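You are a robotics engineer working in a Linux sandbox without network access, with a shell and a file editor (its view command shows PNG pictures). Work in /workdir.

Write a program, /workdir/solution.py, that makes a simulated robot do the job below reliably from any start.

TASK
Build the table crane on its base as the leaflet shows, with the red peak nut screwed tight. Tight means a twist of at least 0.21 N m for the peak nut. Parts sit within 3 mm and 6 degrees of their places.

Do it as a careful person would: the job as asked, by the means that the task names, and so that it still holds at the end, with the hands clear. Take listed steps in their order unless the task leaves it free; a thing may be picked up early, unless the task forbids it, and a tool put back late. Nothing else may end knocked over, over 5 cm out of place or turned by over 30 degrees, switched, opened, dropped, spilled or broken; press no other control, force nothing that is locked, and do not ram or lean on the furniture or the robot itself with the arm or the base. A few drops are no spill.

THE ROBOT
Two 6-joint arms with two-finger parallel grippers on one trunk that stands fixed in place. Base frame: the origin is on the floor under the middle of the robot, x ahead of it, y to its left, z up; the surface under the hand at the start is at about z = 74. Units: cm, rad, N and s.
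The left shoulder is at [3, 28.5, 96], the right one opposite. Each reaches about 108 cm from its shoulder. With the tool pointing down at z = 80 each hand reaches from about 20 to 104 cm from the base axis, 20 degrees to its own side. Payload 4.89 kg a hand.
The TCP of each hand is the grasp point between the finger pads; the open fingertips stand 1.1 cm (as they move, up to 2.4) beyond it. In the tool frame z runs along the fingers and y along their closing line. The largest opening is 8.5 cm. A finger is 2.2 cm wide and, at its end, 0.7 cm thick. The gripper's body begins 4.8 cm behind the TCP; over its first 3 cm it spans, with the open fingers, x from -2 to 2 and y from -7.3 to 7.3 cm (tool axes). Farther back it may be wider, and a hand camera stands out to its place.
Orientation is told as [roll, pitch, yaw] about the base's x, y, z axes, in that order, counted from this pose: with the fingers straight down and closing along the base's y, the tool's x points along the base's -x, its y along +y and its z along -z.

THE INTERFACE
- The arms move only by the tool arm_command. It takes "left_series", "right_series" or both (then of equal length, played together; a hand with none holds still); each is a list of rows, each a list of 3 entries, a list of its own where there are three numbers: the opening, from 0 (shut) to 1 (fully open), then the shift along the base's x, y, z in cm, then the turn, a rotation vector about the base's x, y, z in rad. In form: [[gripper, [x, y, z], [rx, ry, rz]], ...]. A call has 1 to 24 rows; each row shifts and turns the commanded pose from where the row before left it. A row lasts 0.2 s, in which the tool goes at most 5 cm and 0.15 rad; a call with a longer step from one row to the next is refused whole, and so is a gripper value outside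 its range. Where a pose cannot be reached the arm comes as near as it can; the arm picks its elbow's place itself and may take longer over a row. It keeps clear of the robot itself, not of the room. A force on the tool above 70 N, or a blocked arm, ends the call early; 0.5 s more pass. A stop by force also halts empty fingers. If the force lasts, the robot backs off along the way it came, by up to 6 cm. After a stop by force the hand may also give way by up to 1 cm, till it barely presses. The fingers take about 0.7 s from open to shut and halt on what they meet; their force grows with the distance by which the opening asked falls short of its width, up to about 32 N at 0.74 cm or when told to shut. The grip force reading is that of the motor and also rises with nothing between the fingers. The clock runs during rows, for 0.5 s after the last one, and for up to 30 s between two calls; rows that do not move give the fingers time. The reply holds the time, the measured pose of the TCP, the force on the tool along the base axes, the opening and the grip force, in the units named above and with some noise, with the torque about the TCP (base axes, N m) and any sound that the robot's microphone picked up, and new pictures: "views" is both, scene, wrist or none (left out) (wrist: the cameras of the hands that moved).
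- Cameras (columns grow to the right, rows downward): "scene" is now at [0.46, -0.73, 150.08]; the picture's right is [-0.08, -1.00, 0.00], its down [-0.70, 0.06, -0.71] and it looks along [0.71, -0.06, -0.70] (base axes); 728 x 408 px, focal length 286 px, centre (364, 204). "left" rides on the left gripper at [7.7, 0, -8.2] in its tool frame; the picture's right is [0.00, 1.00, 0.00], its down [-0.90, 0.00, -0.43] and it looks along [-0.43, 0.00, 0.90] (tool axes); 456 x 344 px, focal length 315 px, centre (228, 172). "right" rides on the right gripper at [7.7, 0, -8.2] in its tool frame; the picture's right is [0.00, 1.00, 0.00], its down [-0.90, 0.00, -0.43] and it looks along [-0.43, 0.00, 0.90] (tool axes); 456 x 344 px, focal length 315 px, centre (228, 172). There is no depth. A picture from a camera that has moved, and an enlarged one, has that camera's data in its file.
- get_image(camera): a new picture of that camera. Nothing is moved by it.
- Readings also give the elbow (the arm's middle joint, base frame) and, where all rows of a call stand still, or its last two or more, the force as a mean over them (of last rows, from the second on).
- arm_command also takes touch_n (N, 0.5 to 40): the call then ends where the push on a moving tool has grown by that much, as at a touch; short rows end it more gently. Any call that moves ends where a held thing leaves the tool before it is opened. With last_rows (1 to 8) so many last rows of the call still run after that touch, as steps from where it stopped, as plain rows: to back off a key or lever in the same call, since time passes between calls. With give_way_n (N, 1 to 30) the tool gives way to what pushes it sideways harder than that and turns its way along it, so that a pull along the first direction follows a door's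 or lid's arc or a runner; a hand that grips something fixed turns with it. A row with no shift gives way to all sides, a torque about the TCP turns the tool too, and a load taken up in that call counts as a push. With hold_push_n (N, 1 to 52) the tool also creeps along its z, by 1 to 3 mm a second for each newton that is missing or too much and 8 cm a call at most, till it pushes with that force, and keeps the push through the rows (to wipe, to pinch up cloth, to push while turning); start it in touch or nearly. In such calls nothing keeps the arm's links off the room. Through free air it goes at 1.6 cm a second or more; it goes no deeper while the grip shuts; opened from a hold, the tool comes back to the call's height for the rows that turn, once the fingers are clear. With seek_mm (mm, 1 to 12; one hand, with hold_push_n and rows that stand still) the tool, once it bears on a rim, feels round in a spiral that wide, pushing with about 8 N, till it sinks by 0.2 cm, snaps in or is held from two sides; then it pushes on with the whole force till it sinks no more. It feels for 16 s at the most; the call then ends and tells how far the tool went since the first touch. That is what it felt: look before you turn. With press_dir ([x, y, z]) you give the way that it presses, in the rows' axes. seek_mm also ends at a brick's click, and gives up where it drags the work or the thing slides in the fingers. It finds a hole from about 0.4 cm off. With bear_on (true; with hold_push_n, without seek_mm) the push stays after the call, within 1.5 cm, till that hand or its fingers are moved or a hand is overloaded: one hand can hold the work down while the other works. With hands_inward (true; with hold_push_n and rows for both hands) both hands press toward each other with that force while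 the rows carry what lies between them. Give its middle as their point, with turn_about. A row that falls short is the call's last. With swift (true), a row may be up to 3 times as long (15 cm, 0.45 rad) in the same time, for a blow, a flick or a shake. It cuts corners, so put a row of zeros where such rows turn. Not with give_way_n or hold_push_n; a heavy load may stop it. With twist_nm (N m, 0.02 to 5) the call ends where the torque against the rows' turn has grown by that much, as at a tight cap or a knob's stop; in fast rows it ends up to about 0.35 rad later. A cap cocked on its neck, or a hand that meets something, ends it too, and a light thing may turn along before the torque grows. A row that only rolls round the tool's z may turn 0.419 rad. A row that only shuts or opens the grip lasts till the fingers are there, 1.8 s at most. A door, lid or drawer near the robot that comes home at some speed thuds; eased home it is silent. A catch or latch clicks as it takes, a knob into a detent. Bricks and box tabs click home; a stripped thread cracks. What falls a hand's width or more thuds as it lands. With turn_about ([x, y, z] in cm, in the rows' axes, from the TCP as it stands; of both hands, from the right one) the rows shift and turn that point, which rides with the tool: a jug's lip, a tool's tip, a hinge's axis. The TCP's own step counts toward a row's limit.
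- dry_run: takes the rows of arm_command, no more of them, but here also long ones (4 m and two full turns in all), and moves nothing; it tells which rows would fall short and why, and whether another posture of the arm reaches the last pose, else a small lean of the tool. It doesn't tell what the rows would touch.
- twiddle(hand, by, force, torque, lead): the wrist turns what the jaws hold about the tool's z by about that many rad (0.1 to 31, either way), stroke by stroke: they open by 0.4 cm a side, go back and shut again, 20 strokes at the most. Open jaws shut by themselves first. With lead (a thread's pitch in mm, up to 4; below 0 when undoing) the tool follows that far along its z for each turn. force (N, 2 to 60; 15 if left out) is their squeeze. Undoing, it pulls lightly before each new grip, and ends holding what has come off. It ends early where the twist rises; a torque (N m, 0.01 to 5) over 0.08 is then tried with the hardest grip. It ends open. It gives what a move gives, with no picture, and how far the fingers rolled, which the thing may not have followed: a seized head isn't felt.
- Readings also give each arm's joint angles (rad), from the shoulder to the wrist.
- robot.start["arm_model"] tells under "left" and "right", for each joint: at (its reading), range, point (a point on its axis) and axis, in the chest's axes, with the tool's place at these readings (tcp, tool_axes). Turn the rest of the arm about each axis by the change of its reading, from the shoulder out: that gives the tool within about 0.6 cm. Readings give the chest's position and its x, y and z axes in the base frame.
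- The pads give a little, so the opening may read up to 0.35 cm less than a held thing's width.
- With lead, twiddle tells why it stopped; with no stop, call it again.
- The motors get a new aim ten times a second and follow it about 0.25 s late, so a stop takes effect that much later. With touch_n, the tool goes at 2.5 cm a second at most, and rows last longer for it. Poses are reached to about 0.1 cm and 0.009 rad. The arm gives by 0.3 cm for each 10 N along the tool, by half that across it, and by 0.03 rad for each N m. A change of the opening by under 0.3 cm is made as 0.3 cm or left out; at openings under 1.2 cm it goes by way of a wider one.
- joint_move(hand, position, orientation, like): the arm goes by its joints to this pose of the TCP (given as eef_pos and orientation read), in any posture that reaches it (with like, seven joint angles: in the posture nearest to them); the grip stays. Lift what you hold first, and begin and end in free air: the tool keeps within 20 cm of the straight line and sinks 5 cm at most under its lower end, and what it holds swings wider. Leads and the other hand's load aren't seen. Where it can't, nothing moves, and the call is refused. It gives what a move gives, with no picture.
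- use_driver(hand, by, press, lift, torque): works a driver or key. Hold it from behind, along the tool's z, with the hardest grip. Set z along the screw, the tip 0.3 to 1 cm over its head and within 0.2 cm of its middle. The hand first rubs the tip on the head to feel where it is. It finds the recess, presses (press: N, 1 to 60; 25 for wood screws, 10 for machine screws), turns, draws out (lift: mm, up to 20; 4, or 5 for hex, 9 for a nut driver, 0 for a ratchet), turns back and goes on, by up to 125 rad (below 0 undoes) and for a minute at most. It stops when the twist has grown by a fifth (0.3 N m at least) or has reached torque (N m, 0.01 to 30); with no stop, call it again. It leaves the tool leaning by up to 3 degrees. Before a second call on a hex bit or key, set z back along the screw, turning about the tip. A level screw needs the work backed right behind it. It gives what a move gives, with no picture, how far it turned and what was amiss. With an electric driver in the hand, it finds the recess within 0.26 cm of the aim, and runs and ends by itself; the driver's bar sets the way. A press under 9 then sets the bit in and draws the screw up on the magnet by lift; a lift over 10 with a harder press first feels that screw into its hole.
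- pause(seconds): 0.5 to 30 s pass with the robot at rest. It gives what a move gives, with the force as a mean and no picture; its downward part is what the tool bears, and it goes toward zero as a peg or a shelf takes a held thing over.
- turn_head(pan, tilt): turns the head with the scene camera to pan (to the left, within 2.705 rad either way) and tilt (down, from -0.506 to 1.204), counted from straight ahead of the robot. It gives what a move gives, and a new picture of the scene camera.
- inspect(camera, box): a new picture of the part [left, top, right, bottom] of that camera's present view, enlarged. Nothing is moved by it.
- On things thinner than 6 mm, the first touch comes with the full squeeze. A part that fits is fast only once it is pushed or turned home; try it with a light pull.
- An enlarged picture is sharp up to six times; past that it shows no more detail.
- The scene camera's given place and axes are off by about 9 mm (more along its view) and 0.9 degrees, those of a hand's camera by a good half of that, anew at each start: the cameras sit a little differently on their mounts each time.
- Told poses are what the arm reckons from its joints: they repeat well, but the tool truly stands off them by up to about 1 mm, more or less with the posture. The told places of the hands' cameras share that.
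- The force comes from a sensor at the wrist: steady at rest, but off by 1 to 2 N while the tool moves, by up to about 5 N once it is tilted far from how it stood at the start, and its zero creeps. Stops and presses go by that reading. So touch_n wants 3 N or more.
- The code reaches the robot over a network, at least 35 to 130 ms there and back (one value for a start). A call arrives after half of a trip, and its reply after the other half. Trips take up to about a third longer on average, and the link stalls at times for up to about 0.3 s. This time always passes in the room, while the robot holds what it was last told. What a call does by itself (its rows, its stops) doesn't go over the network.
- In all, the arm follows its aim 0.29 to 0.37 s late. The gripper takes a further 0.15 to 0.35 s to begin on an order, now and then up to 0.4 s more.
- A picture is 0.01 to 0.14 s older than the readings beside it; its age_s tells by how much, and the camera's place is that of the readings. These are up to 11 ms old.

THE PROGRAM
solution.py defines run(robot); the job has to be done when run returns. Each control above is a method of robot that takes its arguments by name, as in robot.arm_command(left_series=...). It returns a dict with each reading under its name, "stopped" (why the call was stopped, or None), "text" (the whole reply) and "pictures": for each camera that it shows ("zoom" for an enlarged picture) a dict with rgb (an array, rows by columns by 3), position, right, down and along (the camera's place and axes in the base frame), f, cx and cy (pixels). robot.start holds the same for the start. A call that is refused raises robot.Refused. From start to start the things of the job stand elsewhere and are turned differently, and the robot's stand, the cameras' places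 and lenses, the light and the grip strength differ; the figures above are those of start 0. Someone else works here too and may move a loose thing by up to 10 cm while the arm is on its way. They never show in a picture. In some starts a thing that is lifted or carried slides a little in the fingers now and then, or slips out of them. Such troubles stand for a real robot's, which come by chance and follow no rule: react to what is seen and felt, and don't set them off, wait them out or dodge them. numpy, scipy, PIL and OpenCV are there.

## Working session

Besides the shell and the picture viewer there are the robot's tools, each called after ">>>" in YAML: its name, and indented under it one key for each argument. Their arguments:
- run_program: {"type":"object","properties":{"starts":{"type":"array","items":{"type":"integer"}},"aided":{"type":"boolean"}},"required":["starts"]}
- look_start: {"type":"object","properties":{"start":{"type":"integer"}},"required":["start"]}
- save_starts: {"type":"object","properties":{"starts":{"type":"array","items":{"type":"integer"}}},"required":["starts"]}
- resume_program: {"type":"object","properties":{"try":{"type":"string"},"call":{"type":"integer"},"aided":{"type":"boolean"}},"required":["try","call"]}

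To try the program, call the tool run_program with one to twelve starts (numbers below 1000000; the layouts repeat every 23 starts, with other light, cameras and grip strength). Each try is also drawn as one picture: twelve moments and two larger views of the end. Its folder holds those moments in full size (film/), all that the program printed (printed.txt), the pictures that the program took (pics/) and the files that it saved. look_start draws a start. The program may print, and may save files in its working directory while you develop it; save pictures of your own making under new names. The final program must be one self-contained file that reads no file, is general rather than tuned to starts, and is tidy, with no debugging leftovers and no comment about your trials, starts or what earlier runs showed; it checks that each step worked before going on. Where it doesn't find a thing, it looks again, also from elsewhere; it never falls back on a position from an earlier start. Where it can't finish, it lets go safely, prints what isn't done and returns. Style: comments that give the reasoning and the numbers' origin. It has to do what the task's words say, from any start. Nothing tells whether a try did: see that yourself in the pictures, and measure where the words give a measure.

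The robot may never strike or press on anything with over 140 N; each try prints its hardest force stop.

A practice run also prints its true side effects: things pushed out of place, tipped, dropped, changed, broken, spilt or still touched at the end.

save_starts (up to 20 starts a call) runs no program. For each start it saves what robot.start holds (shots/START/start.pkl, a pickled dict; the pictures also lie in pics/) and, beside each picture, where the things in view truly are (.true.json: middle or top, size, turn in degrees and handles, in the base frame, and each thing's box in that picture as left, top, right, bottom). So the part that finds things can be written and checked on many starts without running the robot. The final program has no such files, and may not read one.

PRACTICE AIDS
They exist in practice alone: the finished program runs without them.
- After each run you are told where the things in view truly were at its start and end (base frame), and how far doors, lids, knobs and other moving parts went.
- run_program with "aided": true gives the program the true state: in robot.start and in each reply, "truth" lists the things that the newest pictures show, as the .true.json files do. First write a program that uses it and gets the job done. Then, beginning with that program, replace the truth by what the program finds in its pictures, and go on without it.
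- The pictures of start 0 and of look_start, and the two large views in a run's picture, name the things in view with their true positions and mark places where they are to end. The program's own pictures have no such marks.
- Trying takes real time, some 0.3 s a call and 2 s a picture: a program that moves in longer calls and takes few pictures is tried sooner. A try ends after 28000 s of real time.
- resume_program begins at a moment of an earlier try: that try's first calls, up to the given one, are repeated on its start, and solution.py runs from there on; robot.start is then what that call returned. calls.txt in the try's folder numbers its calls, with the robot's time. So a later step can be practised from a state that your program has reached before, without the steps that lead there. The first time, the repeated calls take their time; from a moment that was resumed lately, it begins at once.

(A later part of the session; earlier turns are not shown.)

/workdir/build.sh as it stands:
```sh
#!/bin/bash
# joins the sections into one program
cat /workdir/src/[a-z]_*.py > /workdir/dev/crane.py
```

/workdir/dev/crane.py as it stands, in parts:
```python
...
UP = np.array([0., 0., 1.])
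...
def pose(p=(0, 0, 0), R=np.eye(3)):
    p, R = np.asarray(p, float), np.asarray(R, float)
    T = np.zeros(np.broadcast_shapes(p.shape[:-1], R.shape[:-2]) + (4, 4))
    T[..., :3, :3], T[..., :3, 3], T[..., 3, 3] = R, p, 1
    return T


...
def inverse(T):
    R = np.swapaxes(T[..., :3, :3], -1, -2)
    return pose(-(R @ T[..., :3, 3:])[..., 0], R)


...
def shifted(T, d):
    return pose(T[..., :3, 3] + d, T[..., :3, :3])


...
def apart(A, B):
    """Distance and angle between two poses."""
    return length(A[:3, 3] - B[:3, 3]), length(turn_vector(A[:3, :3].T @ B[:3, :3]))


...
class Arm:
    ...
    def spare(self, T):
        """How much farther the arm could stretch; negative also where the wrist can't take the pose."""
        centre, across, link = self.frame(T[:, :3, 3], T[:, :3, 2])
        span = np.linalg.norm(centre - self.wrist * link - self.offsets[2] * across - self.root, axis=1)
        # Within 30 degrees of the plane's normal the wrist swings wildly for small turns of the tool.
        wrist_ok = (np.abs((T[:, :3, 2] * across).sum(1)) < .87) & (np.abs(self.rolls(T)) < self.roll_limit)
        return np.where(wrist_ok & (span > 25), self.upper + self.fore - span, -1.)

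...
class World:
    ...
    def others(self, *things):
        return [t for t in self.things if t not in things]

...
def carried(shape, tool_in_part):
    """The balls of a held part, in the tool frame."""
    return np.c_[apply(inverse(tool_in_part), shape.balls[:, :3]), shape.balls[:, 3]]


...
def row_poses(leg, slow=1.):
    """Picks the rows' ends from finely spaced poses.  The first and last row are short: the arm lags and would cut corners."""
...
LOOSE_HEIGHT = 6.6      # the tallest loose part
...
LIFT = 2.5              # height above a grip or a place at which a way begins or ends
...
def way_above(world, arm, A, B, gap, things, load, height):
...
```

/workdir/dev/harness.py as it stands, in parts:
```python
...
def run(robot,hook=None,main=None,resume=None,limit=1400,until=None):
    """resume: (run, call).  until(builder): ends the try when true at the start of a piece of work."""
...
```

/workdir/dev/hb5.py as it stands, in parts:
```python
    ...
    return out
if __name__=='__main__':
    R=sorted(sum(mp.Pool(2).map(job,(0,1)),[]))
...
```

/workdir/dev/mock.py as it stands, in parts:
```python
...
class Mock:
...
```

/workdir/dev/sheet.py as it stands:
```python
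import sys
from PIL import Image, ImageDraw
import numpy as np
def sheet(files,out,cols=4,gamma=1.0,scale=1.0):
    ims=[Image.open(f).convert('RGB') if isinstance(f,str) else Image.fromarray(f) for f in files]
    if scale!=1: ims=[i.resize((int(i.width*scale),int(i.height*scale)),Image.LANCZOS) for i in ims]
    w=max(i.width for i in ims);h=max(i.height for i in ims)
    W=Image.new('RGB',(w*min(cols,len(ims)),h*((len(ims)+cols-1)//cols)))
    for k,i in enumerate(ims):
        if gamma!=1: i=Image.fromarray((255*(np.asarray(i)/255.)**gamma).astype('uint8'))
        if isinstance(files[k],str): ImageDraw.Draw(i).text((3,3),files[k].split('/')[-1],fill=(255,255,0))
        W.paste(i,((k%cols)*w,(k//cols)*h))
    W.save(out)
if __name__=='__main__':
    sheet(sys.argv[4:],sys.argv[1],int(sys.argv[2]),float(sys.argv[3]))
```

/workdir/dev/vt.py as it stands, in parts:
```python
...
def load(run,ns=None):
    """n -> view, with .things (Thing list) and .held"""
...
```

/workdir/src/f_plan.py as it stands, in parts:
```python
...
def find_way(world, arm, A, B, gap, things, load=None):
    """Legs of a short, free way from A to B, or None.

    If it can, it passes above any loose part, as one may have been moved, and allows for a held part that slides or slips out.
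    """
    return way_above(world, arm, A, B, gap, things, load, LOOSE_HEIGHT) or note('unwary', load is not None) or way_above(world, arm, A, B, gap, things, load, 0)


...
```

```bash
cd /workdir/dev; cat > sag2.py <<'EOF'
from vt import *
import multiprocessing as mp
def job(run):
    V=list(load(run).values()); out=[]
    for a,b in zip(V,V[1:]):
        if a.held is None and b.held is not None and b.tag=='put_in':
            w=World(b.table); w.things=b.things; w.spots=np.array([[62.,0]]); grip=inverse(b.held.pose)@b.tool
            i=b.things.index(b.held); t=a.things[i]
            if t.shape is not b.held.shape: continue
            arm=b.hand.arm; P=[t.pose@s@grip for s in t.shape.alike]; A=shifted(min(P,key=lambda T:apart(T,a.tool)[1]),LIFT*UP); B=shifted(b.tool,3*UP*(t.shape.name!='nut'))
            if arm.spare(B[None])[0]<.5: B=b.tool
            row=[run,b.n,t.shape.name]
            for crane.SAG in (1.,2.):
                legs=way_above(w,arm,A,B,b.gap,w.others(b.held),carried(t.shape,grip),LOOSE_HEIGHT)
                row.append(None if legs is None else sum(len(row_poses(l)) for l in legs))
            out.append(row)
    return out
if __name__=='__main__':
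    R=sum(mp.Pool(2).map(job,[r+'/' for r in sys.argv[1:]]),[])
    for r in R:
        if None in r or abs(r[3]-r[4])>6: print(r)
    print(len(R),np.mean([r[3:] for r in R if None not in r],0))
EOF
time python sag2.py 028_start6{0,1,2,3,4,5,9} 031_start{20,43,44,45,72,76,77}
```

```text
['028_start69/', 290, 'hook', None, None]
['031_start20/', 310, 'cab', 18, 26]
['031_start43/', 305, 'cab', 18, 26]
206 [14.917 15.341]
real	3m20.824s
user	5m39.350s
sys	0m7.066s
```

```bash
cd /workdir; cat dev/harness.py; cat solution.py; cat dev/stub.py; grep -n "move\|Step" runs/032_start72/notes.txt | tail -22 | cut -c1-160
```

```text
"""Development only: runs the program with recording and notes in a file."""
import sys,time,traceback,pickle,resource; sys.path.insert(0,'/workdir/dev')
import numpy as np, crane as C, rec, snap
def fmt(a):
    if isinstance(a,(float,np.floating)): return '%.2f'%a
    if isinstance(a,(tuple,list,np.ndarray)): return '['+' '.join(fmt(x) for x in a)+']'
    return str(a)[:48]
class Stop(BaseException): pass
def run(robot,hook=None,main=None,resume=None,limit=1400,until=None):
    """resume: (run, call).  until(builder): ends the try when true at the start of a piece of work."""
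    r=rec.Rec(robot,resume and snap.start(resume[0]),resume[1] if resume else 0); log=open('notes.txt','w'); B=[]; t0=time.process_time(); w0=time.time(); sf=open('snaps.pkl','wb')
    t00=robot.start.get('t',0) or 0
    def note(*a): log.write('%3d %5.0f %4.0f '%(r.n,r.t,time.time()-w0)+' '.join(map(fmt,a))+'\n'); log.flush()
    C.note=note
    def pr(*a): log.write('%3d %5.0f %4.0f !! '%(r.n,r.t,time.time()-w0)+' '.join(map(str,a))+'\n'); log.flush(); print('%d %.0fs'%(r.n,r.t),*a)
    C.print=pr
    init,look,work=C.Builder.__init__,C.Hand.look,C.Builder.work
    def binit(s,rb):
        init(s,rb); B.append(s)
        if resume: snap.restore(s,snap.load(resume[0])[resume[1]])
        if hook: hook(s,r,note)
    def hlook(h):
        if r.t>t00+limit: raise Stop('dev time limit')
        w=B[0].world; r.tag=sys._getframe(1).f_code.co_name
        r.note('world',h.side,h.tool,h.gap,[(t.shape.name,t.pose,t is h.holds) for t in w.things],h.mount,w.table)
        return look(h)
    def bwork(b):
        pickle.dump((r.n,snap.take(b)),sf); sf.flush()
        if until and until(b): raise Stop('until')
        return work(b)
    C.Builder.__init__=binit; C.Hand.look=hlook; C.Builder.work=bwork
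    try: (main or C.run)(r)
    except Stop as e: print('STOP',e)
    except Exception: note('CRASH'); print(traceback.format_exc()[-1200:])
    finally: C.Builder.__init__=init; C.Hand.look=look; C.Builder.work=work
    print('calls',r.n,'t',r.t,'cpu %.0f real %.0f'%(time.process_time()-t0,time.time()-w0),'MB',resource.getrusage(resource.RUSAGE_SELF).ru_maxrss//1000)
import sys,pickle; sys.path.insert(0,'/workdir/dev')
import harness, crane as C, snap, rec
def run(robot):
    def hook(b,r,note):
        move=b.planner.next_move(); hand=move.hand
        note('move',hand.side,move.thing.shape.name,move.final)
        hand.read(robot.start); hand.opening=0.; hand.holds,hand.width,hand.origin,hand.grip=move.thing,2.77,move.pick,move.grip.tool
        hand.read(robot.start); b.watcher.active=hand
        try: b.put_in(hand,move.place)
        except b.mishaps as t: C.print('Step: %s'%t); b.take_stock(t)
    harness.run(robot,hook=hook,resume=('031_start72',254),limit=600,until=lambda b: len(b.world.crane)>C.NUT+2)
import sys; sys.path.insert(0,'/workdir/dev')
import harness
def run(robot): harness.run(robot,limit=1800)
1:254     0    1 move right nut True
7:258   597   16 !! Step: the nut has slipped down in the fingers
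27:276   630   68 move right nut True 0.20 0.00 0.06 
82:325   882  963 move left winch True 0.15 0.00 0.04 
109:348   928 1049 move right cab True 1.39 40.00 40.00 
153:391  1015 1260 !! Step 12: the cab does not sit in its place.
159:399  1031 1289 move right cab False 0.12 10.00 6.18 
174:414  1061 1344 move right cab True 0.00 0.00 0.12 
212:448  1116 1445 !! Step 12: the cab does not sit in its place.
220:456  1132 1466 move left cab False 0.70 10.00 12.46 
226:461  1148 1486 !! Step 12: the cab is no longer where it was.
236:477  1185 1554 move left cab False 0.50 10.00 6.63 
```

```bash
cd /workdir; sed -i "s/ or note('unwary', load is not None) or / or /" src/f_plan.py; ./build.sh; cat src/b_kit.py src/c_body.py
```

```text
# ------------------------------------------------------------------ the kit

def outline(a, b, r, z):
    """Corners of a rectangle with half sides a, b and corner radius r, at height z."""
    if r >= max(a, b):
        t = (np.arange(24) + .5) * math.pi / 12
        xy = r * np.c_[np.cos(t), np.sin(t)]
    else:
        xy = []
        for k, (sx, sy) in enumerate([(1, 1), (-1, 1), (-1, -1), (1, -1)]):
            t = (k + np.linspace(0, 1, 4 if r else 1)) * math.pi / 2
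            xy.append(np.c_[sx * (a - r) + r * np.cos(t), sy * (b - r) + r * np.sin(t)])
        xy = np.vstack(xy)
    return np.c_[xy, np.full(len(xy), float(z))]


def block(z0, z1, a, b, r=0.):
    return [(z0, a, b, r), (z1, a, b, r)]


def lathe(*rings):
    return [(z, r, r, r) for z, r in rings]


def spread(half, step):
    """Evenly spread values from -half to half, at most step apart."""
    return np.linspace(-half, half, int(math.ceil(2 * half / step - 1e-6)) + 1)


def grid(*axes):
    return np.array(list(itertools.product(*axes)), float)


class Shape:
    """A kind of part: edges and colours for the cameras, solids and grips for the planner."""

    def __init__(self, name, turns, colour, step=.15):
        self.name, self.turns, self.colour, self.step = name, turns, colour, step
        # The motions that leave the part looking and fitting the same: so many turns about z.
        self.alike = spin(np.arange(turns) * 2 * math.pi / turns)
        self.round = turns > 4
        # How far it may get from where it falls.  On its side a round part leans by 10 degrees and rolls in a circle 16 cm wide.
        self.stray = 19 if self.round else 11
        self.edges, self.pieces, self.hulls, self.prisms = [], [], [], []
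        self.balls, self.faces = [], []

    def line(self, a, b, n1, n2, inner, weight=1.):
        """Sample points of an edge between two faces with the normals n1 and n2.  inner: how well it shows off the outline."""
        size = length(b - a)
        n = max(1, round(size / self.step))
        for t in (np.arange(n) + .5) / n:
            self.edges.append(np.r_[a + t * (b - a), (b - a) / size, n1, n2, inner, weight * size / n])

    def body(self, profile, at=(0, 0), colour=None, drawn=1., opaque=True):
        """A convex piece; profile lists (z, half x, half y, corner radius) from below.  drawn: how much its edges count."""
        rings = [outline(a, b, r, z) + [*at, 0] for z, a, b, r in profile]
        sides = [unit(np.cross(np.roll(lo, -1, 0) - lo, hi - lo)) for lo, hi in zip(rings, rings[1:])]
        m = len(rings[0])
        if drawn:
            normals = [np.tile(-UP, (m, 1))] + sides + [np.tile(UP, (m, 1))]
            # A crease shows only by the light, and the less the flatter it is.
            for k, i in itertools.product(range(len(rings)), range(m)):
                n1, n2 = normals[k][i], normals[k + 1][i]
                self.line(rings[k][i], rings[k][(i + 1) % m], n1, n2, .6 * (1 - n1 @ n2), drawn)
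                if k:
                    self.line(rings[k - 1][i], rings[k][i], sides[k - 1][i - 1], sides[k - 1][i], .6 * (m == 4), drawn)
        z0, z1 = profile[0][0], profile[-1][0]
        _, a, b, r = max(profile, key=lambda ring: ring[1])
        half, middle = np.array([a, b, (z1 - z0) / 2]), np.array([*at, (z0 + z1) / 2])
        self.prisms.append(np.r_[middle, half, r])
        # Balls that fill the piece stand for it while it is carried.
        size = np.clip(half.min(), .1, .7)
        for p in grid(*[spread(max(h - size, 0), 1.) for h in half]):
            if prism_distance(p, half, r) < -.6 * size:
                self.balls.append(np.r_[middle + p, size + .1])
        corners = np.vstack(rings)
        self.pieces.append((corners, colour or self.colour))
        if opaque:
            self.hulls.append((np.unique(ConvexHull(corners).equations.round(5), axis=0), corners, colour or self.colour))
        return self

    def mark(self, ring, normal):
        """The edge of a hole or a mark in a flat face."""
        for p, q in zip(ring, np.roll(ring, -1, 0)):
            self.line(p, q, normal, normal, 1)
        return self

    def rim(self, z, a, b, r, at=(0, 0), normal=UP):
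        return self.mark(outline(a, b, r, z) + [*at, 0], normal)

    def face(self, axis, middle, half, cost=0.):
        """A block (middle, half sizes) that the pads may take across the given axis."""
        self.faces.append((axis, np.array(middle, float), np.array(half, float), cost))
        return self

    def likest(self, T, other):
        """Of the poses that are alike to T, the one that is turned most like another."""
        poses = T @ self.alike
        return poses[(poses[:, :3, :3] * other[:3, :3]).sum((1, 2)).argmax()]

    def finish(self, weight_at, *downs, reversible=False):
        """downs: for each way in which the part can lie, its direction that then points down; the usual one first."""
        self.edges, self.prisms, self.balls = np.reshape(self.edges, (-1, 14)), np.array(self.prisms), np.array(self.balls)
        corners = np.vstack([corners for corners, _ in self.pieces])
        self.corners = corners[ConvexHull(corners).vertices]
        self.middle = np.array(weight_at, float)
        self.radius = np.linalg.norm(self.corners - self.middle, axis=1).max()
        if reversible:
            self.alike = np.concatenate([self.alike, turned_about(self.alike, self.middle, turn([math.pi, 0, 0]))])
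        # Quarter and half turns that leave about the same outline, so that a rough search can't tell them apart.
        low, high, self.lookalikes = corners.min(0), corners.max(0), [np.eye(4)]
        for R in Rotation.create_group('O').as_matrix():
            T = turned_about(np.eye(4), (low + high) / 2, R)
            new = all(apart(self.likest(T, other), other)[1] > .1 for other in self.lookalikes)
            if new and np.allclose(np.abs(R) @ (high - low), high - low, rtol=.2):
                self.lookalikes.append(T)
        self.grips = list_grips(self)
        self.rests = np.array([self.lowered(down) for down in unit(downs)])
        self.downs = -(self.rests[:, None] @ self.alike)[..., 2, :3]
        return self

    def lowered(self, down):
        """The pose in which the part touches the plane z = 0, with this direction of it pointing down."""
        return pose((self.corners @ down).max() * UP, swing(down, -UP))

    def skin(self):
        """Points on the part's surface, about 0.25 cm apart."""
        points = []
        for *middle, a, b, c, r in self.prisms:
            cloud = grid(spread(a, .25), spread(b, .25), spread(c, .25))
            points.append(middle + cloud[np.abs(prism_distance(cloud, [a, b, c], r) + .08) < .13])
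        return np.vstack(points)


def prism_distance(p, half, r):
    """Signed distance of points from an upright block with corner radius r, centred on 0."""
    q = np.abs(p) - half
    qx, qy, qz = q[..., 0] + r, q[..., 1] + r, q[..., 2]
    side = np.hypot(np.maximum(qx, 0), np.maximum(qy, 0)) + np.minimum(np.maximum(qx, qy), 0) - r
    return np.hypot(np.maximum(side, 0), np.maximum(qz, 0)) + np.minimum(np.maximum(side, qz), 0)


def make_kit():
    """The kit's parts, as measured in close-ups.  Each origin lies where the part bears on the one below."""
    x, y = np.eye(3)[:2]

    def spigot(z):
        return block(z, z + 1, 1.5, 1.5, .2) + [(z + 1.2, 1.3, 1.3, .1)]

    base = Shape('base', 1, 'dark', .25).body(block(0, 1, 8, 6.5, .6))
    base.body(block(1, 1.6, 2.2, 2.2, .2), colour='orange').body(spigot(1.6), colour='orange')
    for at in grid((-5.8, 5.8), (-2.8, 2.8)):
        base.body(lathe((1, .3), (3.65, .3), (3.8, .2)), at, 'any')
    base.body(block(1, 1.01, 3.2, .15), (0, -6.2), 'yellow')
    base.face(0, (0, 0, 2.2), (1.5, 1.3, .4)).face(1, (0, 0, 2.2), (1.3, 1.5, .4)).finish((0, 0, .6), -UP)

    slab = Shape('slab', 2, 'stone').body(block(0, 1.6, 1.8, 4.5, .25))
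    for at in ((0, -2.8), (0, 2.8)):
        slab.rim(0, .34, .34, .34, at, -UP).rim(1.6, .34, .34, .34, at)
    slab.face(0, (0, 0, .8), (1.8, 4.2, .8)).face(2, (0, 0, .8), (1.8, 4.2, .8), .5)
    slab.finish((0, 0, .8), -UP, x, y, reversible=True)

    mast = Shape('mast', 4, 'orange').body(block(0, 5.4, 2.2, 2.2, .2)).body(spigot(5.4)).rim(0, 1.55, 1.55, .2, normal=-UP)
    mast.face(0, (0, 0, 3.9), (2.2, 2, 1.5)).finish((0, 0, 3), -UP, x, UP)

    deck = Shape('deck', 1, 'black').body(block(0, 1.3, 2.2, 2.2, .2)).body(lathe((1.3, 2.68), (1.7, 2.68)))
    deck.body(block(1.9, 2.3, 2.2, 3.8, .1), (0, -1.6))
    deck.body(lathe((2.3, .4), (5.35, .4), (5.5, .3)), colour='any')
    deck.body(lathe((2.3, .3), (3.7, .3), (3.8, .2)), (-1.4, 0), 'any')
    deck.body(block(2.3, 3.15, .7, .7, .15) + [(3.3, .55, .55, .1)], (0, -3.9))
    deck.face(0, (0, 0, 1.5), (2.68, .6, .2))
    deck.finish((0, -.5, 1.6), -UP, (.94, 0, -.33), (-.94, 0, -.33), (0, .94, -.33),
                (.86, 0, .51), (-.86, 0, .51), (0, .85, .53), (0, -.47, .88))

    jib = Shape('jib', 1, 'orange', .2).body(block(0, 2.2, 2.2, 1.5))
    jib.body(block(0, .4, 4.8, 1.8), (-7, 0)).body(block(.4, 1.2, 4, 1.8), (-7.8, 0))
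    jib.body(block(0, 2.2, .2, 1.3), (15.9, 0)).body(block(0, 1, 1.5, 1.4), (17.5, 0))
    # The three chords are six-sided rods, which square bars match only roughly.
    for side, z in ((-1.1, .15), (1.1, .15), (0, 2.05)):
        jib.body(block(z - .15, z + .15, 6.75, .155), (8.95, side), drawn=.3)
    jib.body(block(0, 1.5, 6.75, .9), (8.95, 0), 'any', drawn=0, opaque=False)
    jib.rim(1.2, 1.55, 1.35, 0, (-5.7, 0)).rim(1.2, .65, 1.45, 0, (-8.95, 0)).rim(1.2, .65, 1.45, 0, (-10.75, 0))
    for at, top, r in ((0, 2.2, .45), (-1.4, 2.2, .34), (17.5, 1, .8)):
        jib.rim(top, r, r, r, (at, 0)).rim(0, r, r, r, (at, 0), -UP)
    jib.face(1, (0, 0, 1.1), (2.2, 1.5, 1.1)).finish((2, 0, .8), -UP, y, -y, UP)

    nut = Shape('nut', 24, 'red', .1).body(lathe((0, .87), (.5, .87))).body(lathe((.5, 1.39), (1.6, 1.39)))
    nut.body(block(1.6, 3.6, .7, .7, .2), drawn=0, opaque=False)
    nut.body(lathe((3.6, 1), (3.8, 1), (4.4, .2))).rim(0, .45, .45, .45, normal=-UP)
    nut.face(1, (0, 0, 1.05), (.3, 1.39, .55)).finish((0, 0, 1.7), (.98, 0, .18), -UP)

    hook = Shape('hook', 24, 'yellow', .1).body(lathe((0, 1.2), (1.5, 1.2), (1.6, 1.1)))
    hook.body(lathe((-.9, .55), (-.7, .75), (0, .75))).body(lathe((-2.6, .11), (-.9, .11)), colour='any')
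    hook.body(lathe((-3.8, .35), (-3.6, .55), (-2.8, .55), (-2.6, .35)))
    hook.body(lathe((-5, .33), (-3.8, .5)), colour='any', drawn=0, opaque=False)
    hook.face(1, (0, 0, .95), (.3, 1.2, .53)).finish((0, 0, .1), (.98, 0, -.17), UP)

    winch = Shape('winch', 2, 'blue', .1).body([(0, 1.4, 1.2, .1)] + block(.1, 1.2, 1.5, 1.3, .2))
    for side in (-1.15, 1.15):
        winch.body(block(1.2, 2.9, 1.1, .15) + [(3, 1.02, .07, 0)], (0, side))
    winch.body(block(1.3, 2.8, .7, 1), colour='any', drawn=0)
    winch.face(1, (0, 0, 2.1), (1.1, 1.3, .9)).face(0, (0, 0, .65), (1.5, 1.1, .55), .3)
    winch.finish((0, 0, 1.3), -UP, y, (.97, 0, .23), UP)

    cab = Shape('cab', 2, 'white', .1).body(block(0, 2.89, 1.5, 1.4, .25) + [(3, 1.39, 1.29, .14)])
    cab.rim(0, .75, .75, .15, normal=-UP)
    for side in (1, -1):
        cab.mark(outline(1.03, .56, 0, 1.5 * side)[:, [2, 0, 1]] + 2.01 * UP, side * x)
        cab.mark(outline(1.13, .56, 0, 1.4 * side)[:, [0, 2, 1]] + 2.01 * UP, side * y)
    cab.face(0, (0, 0, 1.9), (1.5, 1.15, 1)).face(1, (0, 0, 1.9), (1.25, 1.4, 1)).finish((0, 0, 1.5), -UP, x, y, UP)

    weight = Shape('counterweight', 2, 'stone', .1)
    weight.body([(0, .52, 1.32, .05)] + block(.08, 2.92, .6, 1.4, .1) + [(3, .52, 1.32, .05)])
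    weight.face(1, (0, 0, 2), (.5, 1.4, .9)).face(0, (0, 0, 2), (.6, 1.3, .9), .2)
    weight.finish((0, 0, 1.5), -UP, x, y, reversible=True)

    # The hook's stand is screwed to the table.
    stand = Shape('stand', 4, 'dark').body(block(0, 5.3, 2, 2, .4)).rim(5.3, .85, .85, .85).finish((0, 0, 2.65), -UP)
    # An A3 sheet, with a margin at its sides; it leans back by 16 degrees or a little more.
    leaflet = Shape('leaflet', 1, 'any').body(block(-1, 30, 1.5, 22.5), (1.5, 0), drawn=0).finish((1.5, 0, 15), -UP)
    return {s.name: s for s in (leaflet, base, mast, jib, deck, stand, slab, cab, winch, nut, hook, weight)}


# --------------------------------------------------------- the robot's body

FULL_GAP = 8.53    # the gap that the fingers read when told to open fully
SLACK = .5         # room between each pad and the part as the fingers go round it
# Fingers straight down, closing along the base's y: the zero of the told orientations.
FINGERS_DOWN = np.diag([-1., 1., -1.])
CAMERA = np.array([7.7, 0, -8.2])    # in the tool frame


def fingertip(gap):
    """How far the tips stand beyond the TCP.  Each finger swings on a link of 5.7 cm."""
    return math.sqrt(5.7 ** 2 - (gap / 2 - .6) ** 2) - 3.28


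def chain(a, b, radius, xs=(0,)):
    """Balls along a link from a to b, given as (y, z) in the tool frame."""
    steps = np.linspace(0, 1, int(math.dist(a, b) / (1.3 * radius)) + 2)
    return [(x, *(np.array(a) * (1 - t) + np.array(b) * t), radius) for t in steps for x in xs]


def pad_balls(gap):
    """Balls (x, y, z, radius) that fill both pads: 2.2 wide, 3.75 long, 0.7 thick at the end and 1 behind it."""
    y, tip = gap / 2, fingertip(gap)
    one = np.array(chain((y + .37, tip - .33), (y + .37, tip - .6), .37, (-.77, -.26, .26, .77))
                   + chain((y + .52, tip - 1.1), (y + .55, tip - 3.5), .52, (-.62, 0, .62)))
    return np.vstack([one, one * [1, -1, 1, 1]])


def gripper_balls(gap):
    """Balls that fill the rest of the gripper, measured in side views of it."""
    y, tip = gap / 2, fingertip(gap)
    knuckle, corner = (y + .65, tip - 4.3), (y + 2.4, tip - 4.8)
    elbow = (5.4 + .11 * gap, -6.1 - .28 * gap)
    one = np.array(chain(knuckle, (1.3, -7.6), .65, (-1.3, 0, 1.3)) + chain(knuckle, corner, .7, (-.7, .7))
                   + chain(corner, elbow, .8, (-1, 0, 1)) + chain(elbow, (3, -8.3), .9))
    palm = [(x, y, -5.9, 1.15) for x in (-.9, .9) for y in (-1.5, 0, 1.5)] + [(0, -2, -8, 2.2), (0, 2, -8, 2.2)]
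    barrel = [(2.3 * math.cos(t), 2.3 * math.sin(t), -11, 1.6) for t in np.arange(8) * math.pi / 4]
    barrel += [(0, 0, z, 4.2) for z in (-14, -17, -20)]
    cameras = [(8.3, 0, -9.5, 2.1), (5.5, 0, -11.3, 1.2)] + [(-4.3, y, z, 1.4) for y in (-.8, .8) for z in (-9, -11)]
    return np.vstack([one, one * [1, -1, 1, 1], palm, barrel, cameras])


def hand_balls(gap):
    """Balls that cover the gripper.  The farther from the pads, the less exact the model; the balls grow by that doubt."""
    return np.vstack([pad_balls(gap), gripper_balls(gap) + [0, 0, 0, .25]])


class Grip:
    """A way to hold a part: the tool's pose in the part's frame."""

    def __init__(self, tool, width, cost):
        self.tool, self.width, self.cost = tool, width, cost
        self.pitch = math.acos(np.clip(-tool[2, 2], -1, 1))
        self.open = width + 2 * SLACK


def list_grips(shape):
    """Grips on each pair of faces, from all sides and at several depths."""
    grips = []
    for axis, middle, half, cost in shape.faces:
        width, tip = 2 * half[axis], fingertip(2 * half[axis])
        spots = middle + grid(*[[0] if k == axis else spread(half[k] - .05, .12) for k in range(3)])
        # A good grip has 3.5 cm^2 of the face under the pads, or all of a smaller one.
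        size = 4 * np.prod(half) / half[axis]
        enough = min(3.5 / size, 1)
        balls = np.vstack([pad_balls(width + 2 * SLACK), gripper_balls(width)])
        start = -UP if axis < 2 else np.array([1., 0, 0])
        # A half turn of the part stands in for a half turn of the hand.
        signs = (1,) if shape.turns > 1 and axis < 2 else (1, -1)
        for sign, angle in itertools.product(signs, np.arange(-170, 181, 10) * DEG):
            y = sign * np.eye(3)[axis]
            z = turn(angle * y) @ start
            R = np.c_[np.cross(y, z), y, z]
            # The small round parts need the pads off centre, to keep their corners off the table when tilted.
            # So does a counterweight, as centred pads would pass within 0.1 cm of the other one.
            slides = (0, -.35, .35) if shape.round and 25 * DEG < abs(angle) < 65 * DEG else (0,)
            slides = (-.4, .4) if shape.name == 'counterweight' and axis == 1 else slides
            for depth, slide in itertools.product((1.3, .9, .55, .25, 0, -.3), slides):
                tool = pose(middle + R @ [slide, 0, depth - tip], R)
                local = apply(inverse(tool), spots)
                under = (np.abs(local[:, 0]) < 1.1) & (local[:, 2] < tip) & (local[:, 2] > tip - 3.75)
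                share = min(under.mean() / enough, 1)
                if share < (.7 if size < 1.3 else .37):
                    continue
                points = apply(tool, balls[:, :3])
                if min((prism_distance(points - p[:3], p[3:6], p[6]) - balls[:, 3]).min() for p in shape.prisms) > .25:
                    # Seen along its axis, a round part doesn't show how it leans in the fingers.
                    blind = shape.round and abs(unit(apply(tool, [CAMERA])[0] - middle)[2]) > .9
                    grips.append(Grip(tool, width, cost + 1 - share + .05 * abs(depth - .9) + .1 * abs(slide) + .6 * blind))
    return grips


class Arm:
    """The arm's links, from the robot's own model.  The elbow stays up and the wrist points outward."""

    def __init__(self, start, side):
        model, chest = start['arm_model'][side], np.array(start['chest position'])
        root, shoulder, _, elbow, wrist1, wrist2, wrist3 = np.array(model['point']) + chest
        across = np.array(model['axis'][1])
        self.root = root
        self.offsets = [(p - root) @ across for p in (shoulder, elbow, wrist2)]
        self.upper = length(np.cross(elbow - shoulder, across))
        self.fore = length(np.cross(wrist1 - elbow, across))
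        z = np.array(model['tool_axes'][2])
        self.wrist = length(np.cross(wrist3 - wrist2, z))
        self.hand = (np.array(model['tcp']) + chest - wrist2) @ z
        self.roll_limit = model['range'][6][1] - .08

    def frame(self, p, z):
        """For tools at p pointing along z: the wrist's centre, the arm plane's normal, the wrist link's direction."""
        centre = p - self.hand * z
        d = centre - self.root
        far = np.maximum(np.hypot(d[:, 0], d[:, 1]), 20)
        heading = np.arctan2(d[:, 1], d[:, 0]) - np.arcsin(self.offsets[2] / far)
        across = np.c_[-np.sin(heading), np.cos(heading), 0 * heading]
        return centre, across, unit(np.cross(z, across))

    def rolls(self, T):
        """The last joint's angle: zero with the camera on the robot's side."""
        link = self.frame(T[:, :3, 3], T[:, :3, 2])[2]
        return np.arctan2((link * T[:, :3, 1]).sum(1), -(link * T[:, :3, 0]).sum(1))

    def tools(self, p, z, roll):
        link = self.frame(p, z)[2]
        side = np.cross(link, z)
        c, s = np.cos(roll)[:, None], np.sin(roll)[:, None]
        return pose(p, np.stack([s * side - c * link, c * side + s * link, z], 2))

    def spare(self, T):
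        """How much farther the arm could stretch; negative also where the wrist can't take the pose."""
        centre, across, link = self.frame(T[:, :3, 3], T[:, :3, 2])
        span = np.linalg.norm(centre - self.wrist * link - self.offsets[2] * across - self.root, axis=1)
        # Within 30 degrees of the plane's normal the wrist swings wildly for small turns of the tool.
        wrist_ok = (np.abs((T[:, :3, 2] * across).sum(1)) < .87) & (np.abs(self.rolls(T)) < self.roll_limit)
        return np.where(wrist_ok & (span > 25), self.upper + self.fore - span, -1.)

    def balls(self, T):
        """Centres (poses x balls x 3) and radii of balls that cover the arm from the elbow to the wrist."""
        centre, across, link = self.frame(T[:, :3, 3], T[:, :3, 2])
        second = centre - self.wrist * link
        first = second + (self.offsets[1] - self.offsets[2]) * across
        shoulder = self.root + self.offsets[1] * across
        span = np.linalg.norm(first - shoulder, axis=1, keepdims=True)
        out = (first - shoulder) / span
        along = np.minimum((span ** 2 + self.upper ** 2 - self.fore ** 2) / (2 * span), self.upper)
        elbow = shoulder + along * out + np.sqrt(self.upper ** 2 - along ** 2) * np.cross(out, across)
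        inward = unit(second - first)
        centres = [centre, centre - 2.5 * T[:, :3, 2], centre - 5 * link, second, second - 2.5 * link,
                   first - 2.5 * inward, first + 4 * inward, first + 8 * inward]
        centres += [first + t * (elbow - first) for t in np.linspace(0, 1, 10)]
        return np.stack(centres, 1), np.r_[np.full(8, 4.8), np.linspace(4.8, 5.5, 9), 7.5]
```

```bash
cd /workdir; cat src/g_view.py; cat dev/strip.py dev/smoke.py
```

```text
# ------------------------------------------------------------------- seeing

COLOURS = ['table', 'orange', 'red', 'yellow', 'blue', 'stone', 'white', 'paper', 'dark', 'black']
TABLE_COLOUR = np.array([.75, 1, .89], np.float32)    # the table's green in white light


def ramp(x, zero, one):
    return np.clip((x - zero) / (one - zero), 0, 1)


def table_colour(image):
    """The table's colour in a picture, or None.  Warm or cold light moves red against blue, but not green against both."""
    r, g, b = np.log(image[::3, ::3] + 1).transpose(2, 0, 1)
    table = (np.abs(2 * g - r - b - .42) < .17) & (np.abs(b - r - .2) < .35) & (g > 4.1)
    return np.median(image[::3, ::3][table], 0) if table.mean() > .06 else None


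def sort_colours(image):
    """For each of COLOURS, how much each pixel looks like it.  The image is scaled to the table's colour.

    The limits lie midway between the colours that the parts show in sun and shade.
    """
    red, green, blue = image.transpose(2, 0, 1)
    light, tint = image.mean(2), 2 * green - red - blue
    r, g, b = np.log(image + .06).transpose(2, 0, 1)
    # The table's tint is 0.36; grey sides pick up a third of that from it.
    grey = ramp(tint, .23, .15) * ramp(np.abs(r - b), .6, .35)
    window = ramp(b - r, .3, .5) * ramp(light, .4, .3) * ramp(b - g, .3, .15)
    stone, black = grey * ramp(light, .12, .25) * ramp(light, 1.45, 1.25), ramp(light, .45, .3) * ramp(np.abs(r - b), 1, .7)
    return {'table': ramp(tint, .17, .25) * ramp(np.abs(r - b + .17), .35, .25),
            'orange': ramp(r - b, .4, .9) * ramp(r - g, .25, .45) * ramp(r - g, 1.15, .9),
            'red': ramp(r - g, .5, .9) * ramp(g - b, .55, .3),
            'yellow': ramp(g - b, .45, .9) * ramp(r - g, .5, .35),
            'blue': ramp(b - g, .15, .35) * ramp(b - r, .4, .8),
            'stone': stone,
            'held stone': np.maximum(stone, black),    # between the fingers it may lie in deep shade
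            'white': np.maximum(grey * (.8 * ramp(light, .25, .45) + .2 * ramp(light, 1.05, 1.2)), .8 * window),
            'paper': grey * ramp(light, .9, 1.1),
            'dark': grey * ramp(light, .1, .2) * ramp(light, .95, .75),
            'black': black}


def entry(planes, origin, rays):
    """How far along each ray a convex hull begins; inf for a miss."""
    rate = rays @ planes[:, :3].T + 1e-12
    at = -(planes[:, :3] @ origin + planes[:, 3]) / rate
    near, far = np.where(rate < 0, at, 0).max(-1), np.where(rate > 0, at, np.inf).min(-1)
    return np.where(near < far, near, np.inf)


class View:
    """What a hand's camera sees with the tool at a pose; a picture is added once the hand is there."""

    def __init__(self, hand, tool, gap):
        self.hand, self.tool, self.gap = hand, tool, gap
        self.f, self.centre, self.size = hand.lens

    def expose(self, rgb):
        image = cv2.GaussianBlur(rgb.astype(np.float32), (0, 0), .8)
        seen = table_colour(image)
        if seen is not None:
            self.hand.white = seen / TABLE_COLOUR
        self.image = image / self.hand.white
        self.colours = sort_colours(self.image)
        return self

    @property
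    def camera(self):
        return self.tool @ self.hand.mount

    def project(self, points):
        """Pixels and depths of points."""
        local = apply(inverse(self.camera), points)
        depth = np.maximum(local[..., 2], .1)
        return self.centre + self.f * local[..., :2] / depth[..., None], depth

    def frames(self, point):
        return (np.abs(self.project(point[None])[0] - self.centre) < self.size / 2).all()

    def rays(self, pixels):
        """Directions through pixels, each 1 cm of depth long."""
        return np.concatenate([(pixels - self.centre) / self.f, np.ones_like(pixels[..., :1])], -1) @ self.camera[:3, :3].T


class Sight:
    """What a view has to offer past the fingers and the things that are known already."""

    def __init__(self, view, things):
        self.view = view
        # Drawn at half size: the depth of the nearest known surface, and the number of its colour.
        half = view.size // 2
        depth, paint = np.full(half[::-1], 999, np.float32), np.zeros(half[::-1], np.uint8)
        balls = np.vstack([pad_balls(view.gap), gripper_balls(view.gap) + [0, 0, 0, .25]])
        pixels, far = view.project(apply(view.tool, balls[:, :3]))
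        for i in np.argsort(-far):
            if far[i] > 4:
                radius = int(view.f * balls[i, 3] / far[i] / 2 + 1)
                cv2.circle(depth, tuple(int(x) for x in pixels[i] / 2), radius, far[i] - balls[i, 3], -1)
        for thing in things:
            eye = apply(inverse(thing.pose), view.camera[None, :3, 3])[0]
            for planes, corners, colour in thing.shape.hulls:
                pixels = view.project(apply(thing.pose, corners))[0] / 2
                (u0, v0), (u1, v1) = np.clip([pixels.min(0), pixels.max(0) + 2], 0, half).astype(int)
                if u1 > u0 and v1 > v0:
                    rays = view.rays(2 * np.dstack(np.meshgrid(np.arange(u0, u1), np.arange(v0, v1))) + .5)
                    found = entry(planes, eye, rays @ thing.pose[:3, :3])
                    nearer = found < depth[v0:v1, u0:u1]
                    depth[v0:v1, u0:u1][nearer] = found[nearer]
                    paint[v0:v1, u0:u1][nearer] = COLOURS.index(colour) if colour in COLOURS else 0
        # Widened by 3 pixels, so that a known thing's own rim isn't taken for something else.
        depth, paint = (cv2.resize(a, tuple(view.size), interpolation=cv2.INTER_NEAREST) for a in (depth, paint))
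        self.front = cv2.erode(depth, np.ones((7, 7), np.uint8))
        self.paint = np.where(paint > 0, paint, cv2.dilate(paint, np.ones((7, 7), np.uint8)))
        self.maps = {}

    def evidence(self, colour, pixels, depth):
        """How much the pixels look like a new thing of this colour, and whether it could be seen there at that depth."""
        if colour not in self.maps:
            colours, own = self.view.colours, COLOURS.index(colour)
            explained = np.choose(self.paint, [np.float32(0)] + [colours[c] for c in COLOURS[1:]])
            self.maps[colour] = colours[colour] * (1 - explained), np.where((self.paint == own) & (own > 0), 0, self.front)
        likeness, front = self.maps[colour]
        return sample(likeness, pixels), sample(front, pixels, cv2.INTER_NEAREST) > depth


def sample(image, pixels, how=cv2.INTER_LINEAR):
    """Values of an image at rows x columns of pixel positions; 0 outside it."""
    pixels = np.clip(pixels, -9, 9999).astype(np.float32)
    return cv2.remap(image, pixels[..., 0], pixels[..., 1], how)


def fill(image, pixels, value):
    """Paints the convex outline of some points, to a sixteenth of a pixel."""
    cv2.fillConvexPoly(image, cv2.convexHull((16 * np.clip(pixels, -999, 1999)).astype(np.int32)), value, shift=4)


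class Marks:
    """The points on a part's edges that a view would show with the part at T."""

    def __init__(self, sight, shape, T):
        self.sight, self.view, self.shape, self.pose = sight, sight.view, shape, T
        view, edges, eye = sight.view, shape.edges, apply(inverse(T), sight.view.camera[None, :3, 3])[0]
        to_eye = unit(eye - edges[:, :3])
        facing = np.c_[(to_eye * edges[:, 6:9]).sum(1), (to_eye * edges[:, 9:12]).sum(1)]
        # An edge shows where it is on the outline, or is sharp and has both its faces in view.
        counts = edges[:, 13] * np.where((facing[:, 0] > 0) != (facing[:, 1] > 0), 1, edges[:, 12] * (facing.min(1) > .08))
        edges = np.c_[edges[:, :6], counts][counts > 0]
        for planes, _, _ in shape.hulls:
            edges = edges[entry(planes + [0, 0, 0, .02], eye, edges[:, :3] - eye) > 1]
        pixels, depth = view.project(apply(T, edges[:, :3]))
        free = (np.abs(pixels - view.centre) < view.size / 2 - 4).all(1) & (depth > 3)
        free[free] = sight.front[tuple(pixels[free].astype(int).T[::-1])] > depth[free] - .5
        self.shown = edges[free, 6].sum() / (edges[:, 6].sum() + 1e-9)
        edges, self.pixels, self.depths = edges[free], pixels[free], depth[free]
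        self.points = edges[:, :3]
        along = (view.project(apply(T, edges[:, :3] + .01 * edges[:, 3:6]))[0] - self.pixels) / .01
        self.lengths = edges[:, 6] * np.linalg.norm(along, axis=1)
        self.normals = unit(along)[:, ::-1] * [-1, 1]

    def across(self, steps):
        return self.pixels[:, None] + np.asarray(steps)[:, None] * self.normals[:, None]

    def edge_slopes(self, steps):
        """How fast the picture changes at steps across the edges."""
        along = self.normals[:, None, ::-1] * [1, -1]
        profile = sum(sample(self.view.image, self.across(steps) + k * along) for k in (-1.5, 0, 1.5)) / 3
        return np.linalg.norm(profile[:, 2:] - profile[:, :-2], axis=2) / 2

    def colour_slopes(self, steps):
        """How fast the part's own colour fades outward across its outline; scaled like a slope of the picture."""
        shape, label = self.shape, np.zeros(self.view.size[::-1], np.float32)
        for corners, colour in sorted(shape.pieces, key=lambda piece: piece[1] == shape.colour):
            fill(label, self.view.project(apply(self.pose, corners))[0], 1 if colour == shape.colour else .5)
        outward = np.trunc(-np.diff(sample(label, self.across([-2.5, 2.5]), cv2.INTER_NEAREST)))
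        likeness, shown = self.sight.evidence(shape.colour, self.across(steps), self.depths[:, None] - .5)
        likeness, shown = cv2.blur(likeness, (5, 1)), cv2.erode(shown.view(np.uint8), np.ones((1, 7)))
        return np.maximum(outward * (likeness[:, :-2] - likeness[:, 2:]), 0) * shown[:, 1:-1] * .25

    def match(self, reach, by_colour=False):
        """Pairs each point with an edge in the picture, up to about reach (cm) away."""
        self.spots, self.blur = self.pixels, 1.
        self.strength = self.offsets = np.zeros(len(self.pixels))
        if not len(self.pixels):
            return self
        span = reach * self.view.f / np.median(self.depths)
        self.blur = max(.3 * span, .6)
        steps = np.arange(-math.ceil(span) - 3, math.ceil(span) + 4)
        slope = (self.colour_slopes if by_colour else self.edge_slopes)(steps)
        before, here, after, steps = slope[:, :-2], slope[:, 1:-1], slope[:, 2:], steps[2:-2]
        merit = ((here >= before) & (here > after)) * np.sqrt(here) * np.exp(-.5 * (steps / (.6 * span + .5)) ** 2)
        best = np.arange(len(merit)), merit.argmax(1)
        bend = np.minimum(before[best] - 2 * here[best] + after[best], -1e-9)
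        self.offsets = steps[best[1]] + np.clip(.5 * (before[best] - after[best]) / bend, -.5, .5)
        self.spots = self.pixels + self.offsets[:, None] * self.normals
        # Grain makes slopes of up to 0.02 a pixel; a clear edge has 0.07.
        self.strength = ramp(here[best], .02, .07) * (merit[best] > 0)
        return self

    @property
    def weights(self):
        """About every 4 pixels of edge count as one measurement."""
        return self.strength * self.lengths / 4

    def misses(self, T):
        return ((self.view.project(apply(T, self.points))[0] - self.spots) * self.normals).sum(1) / self.blur


def settle(misses, weights, x, doubt, rounds=3):
    """Robust least squares for x, which is expected within doubt of zero."""
    for _ in range(rounds):
        r = misses(x)
        J = np.array([misses(x + 1e-5 * e) - r for e in np.eye(len(x))]) / 1e-5
        w = weights / (1 + r ** 2) ** 2
        x = x - np.linalg.solve(J * w @ J.T + np.diag(doubt ** -2.), J @ (w * r) + x / doubt ** 2)
    return x


def nudged(T, x, about, axes=np.eye(3)):
    """T shifted by x[:3] and turned by x[3:] about a point; both are told in the given axes."""
    return shifted(turned_about(T, about, turn(axes @ x[3:])), axes @ x[:3])


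def fit(shape, T, sights, doubt, reaches=(.5, .3, .15, .1), axes=np.eye(3), by_colour=False):
    """The pose near T at which a part's edges match the views best.  doubt: how far it may shift and turn."""
    x, about = np.zeros(6), apply(T, shape.middle[None])[0]
    for reach in reaches:
        marks = [Marks(sight, shape, nudged(T, x, about, axes)).match(reach, by_colour) for sight in sights]

        def misses(y):
            moved = nudged(T, y, about, axes)
            return np.concatenate([m.misses(moved) for m in marks])
        x = settle(misses, np.concatenate([m.weights for m in marks]), x, np.asarray(doubt, float))
    return nudged(T, x, about, axes)


"""Development only: writes the final program, without the notes."""
import re,ast,sys
s=open('/workdir/dev/crane.py').read()
s=re.sub(r'def note\(.*?\n\n\ndef delta\(.*?\n\n\n','',s,count=1,flags=re.S)
s=''.join(l for l in s.splitlines(True) if not re.search(r'\bnote\(',l))
s=s.rstrip('\n')+'\n'
tree=ast.parse(s)
# unused locals, functions and constants
names=[n.id for n in ast.walk(tree) if isinstance(n,ast.Name) and isinstance(n.ctx,ast.Load)]+[n.attr for n in ast.walk(tree) if isinstance(n,ast.Attribute) and isinstance(n.ctx,ast.Load)]
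for f in ast.walk(tree):
    if isinstance(f,(ast.FunctionDef,ast.ClassDef)) and f.name not in names and f.name not in('run','__init__'): print('unused def',f.name)
    if isinstance(f,ast.Attribute) and isinstance(f.ctx,ast.Store) and f.attr not in names: print('unused attr',f.attr)
    if isinstance(f,ast.FunctionDef):
        used={n.id for n in ast.walk(f) if isinstance(n,ast.Name) and isinstance(n.ctx,ast.Load)}
        for n in ast.walk(f):
            if isinstance(n,ast.Name) and isinstance(n.ctx,ast.Store) and n.id not in used and n.id!='_': print('unused local',f.name,n.id)
            if isinstance(n,ast.arg) and n.arg not in used and n.arg!='self': print('unused arg',f.name,n.arg)
for n in tree.body:
    if isinstance(n,ast.Assign):
        for t in ast.walk(n.targets[0]):
            if isinstance(t,ast.Name) and t.id not in names: print('unused const',t.id)
open(sys.argv[1],'w').write(s); print(len(s.splitlines()),'lines; longest',max(map(len,s.splitlines())),'; over 130:',sum(len(l)>130 for l in s.splitlines()))
"""Development only: the stripped program against recorded replies."""
import sys; sys.path.insert(0,'/workdir/dev'); sys.path.insert(0,'/workdir')
import replay, solution
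r=replay.Fake(sys.argv[1])
try: solution.run(r)
except replay.End as e: print('END',e)
print(r.n,len(r.L))
```

```bash
cd /workdir; ./build.sh; python dev/strip.py solution.py; python dev/smoke.py runs/028_start61 2>&1 | tail -3; python dev/smoke.py 028_start61/ 2>&1 | tail -3; cp solution.py keep/solution_033.py; cp -r src keep/src_033; grep -n -i "start[ 0-9]\|trial\|earlier run\|debug" solution.py | grep "#\|\"\"\""
```

```text
2706 lines; longest 148 ; over 130: 30
    f=open(sorted(glob.glob(f"/workdir/runs/{run.rstrip(chr(47))}*"))[0]+'/rec.pkl','rb'); out=[]
           ~~~~~~~~~~~~~~~~~~~~~~~~~~~~~~~~~~~~~~~~~~~~~~~~~~~~~~~~~~^^^
IndexError: list index out of range
END call 37: arm_command instead of get_image
36 337
1681:        """The share of the top's edges that are in place, and its pose, fitted from a start that is tipped by an angle."""
```

```bash
cd /workdir; python dev/smoke.py 031_start43/ 2>&1 | tail -2; cat > dev/mockfinal.py <<'EOF'
import sys; sys.path.insert(0,'/workdir/dev'); sys.path.insert(0,'/workdir')
import mock, solution
lay,seed=map(int,sys.argv[1:3]); m=mock.Mock(lay,seed,*map(float,sys.argv[3:])); solution.run(m); print('MOCK',lay,seed,'built',len(m.w.crane)-1,'rolled',m.rolled)
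EOF
(timeout 550 python dev/mockfinal.py 7 5 .15 .01 > /tmp/m1.txt 2>&1 &  timeout 550 python dev/mockfinal.py 13 6 .15 .01 > /tmp/m2.txt 2>&1; wait); cat /tmp/m1.txt /tmp/m2.txt
```

```text
END call 54: arm_command instead of get_image
53 431
Still running in the background as job /tmp/bash_jobs.1000/2de2ec05fd99 (pid 14462).
```

```bash
cat /tmp/m1.txt /tmp/m2.txt; ls /workdir/runs/031_start43 | head; sed -n 45,58p /workdir/runs/031_start43/calls.txt | cut -c1-120
```

```text
Step 8: the deck has left the fingers.
Step 8: the deck has left the fingers.
Step 9: the jib has left the fingers.
Step 10: the nut has left the fingers.
The crane is built and its nut is tight.
MOCK 13 6 built 15 rolled 37.5
calls.txt
film
film.png
notes.txt
pics
printed.txt
rec.pkl
snaps.pkl
solution.py
45 111.1 s arm_command
46 113.0 s arm_command
47 113.0 s get_image
48 116.5 s arm_command
49 118.8 s arm_command
50 118.8 s get_image
51 122.2 s arm_command
52 124.2 s arm_command
53 127.6 s arm_command
54 127.6 s get_image
55 129.2 s arm_command
56 129.2 s get_image
57 130.9 s arm_command
58 134.7 s arm_command
```

```bash
cd /workdir; nohup nice timeout 1500 python dev/mock.py 7 5 .15 .01 > /tmp/mock_7_5.txt 2>&1 &
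sleep 1; echo started
```

```text
started
```

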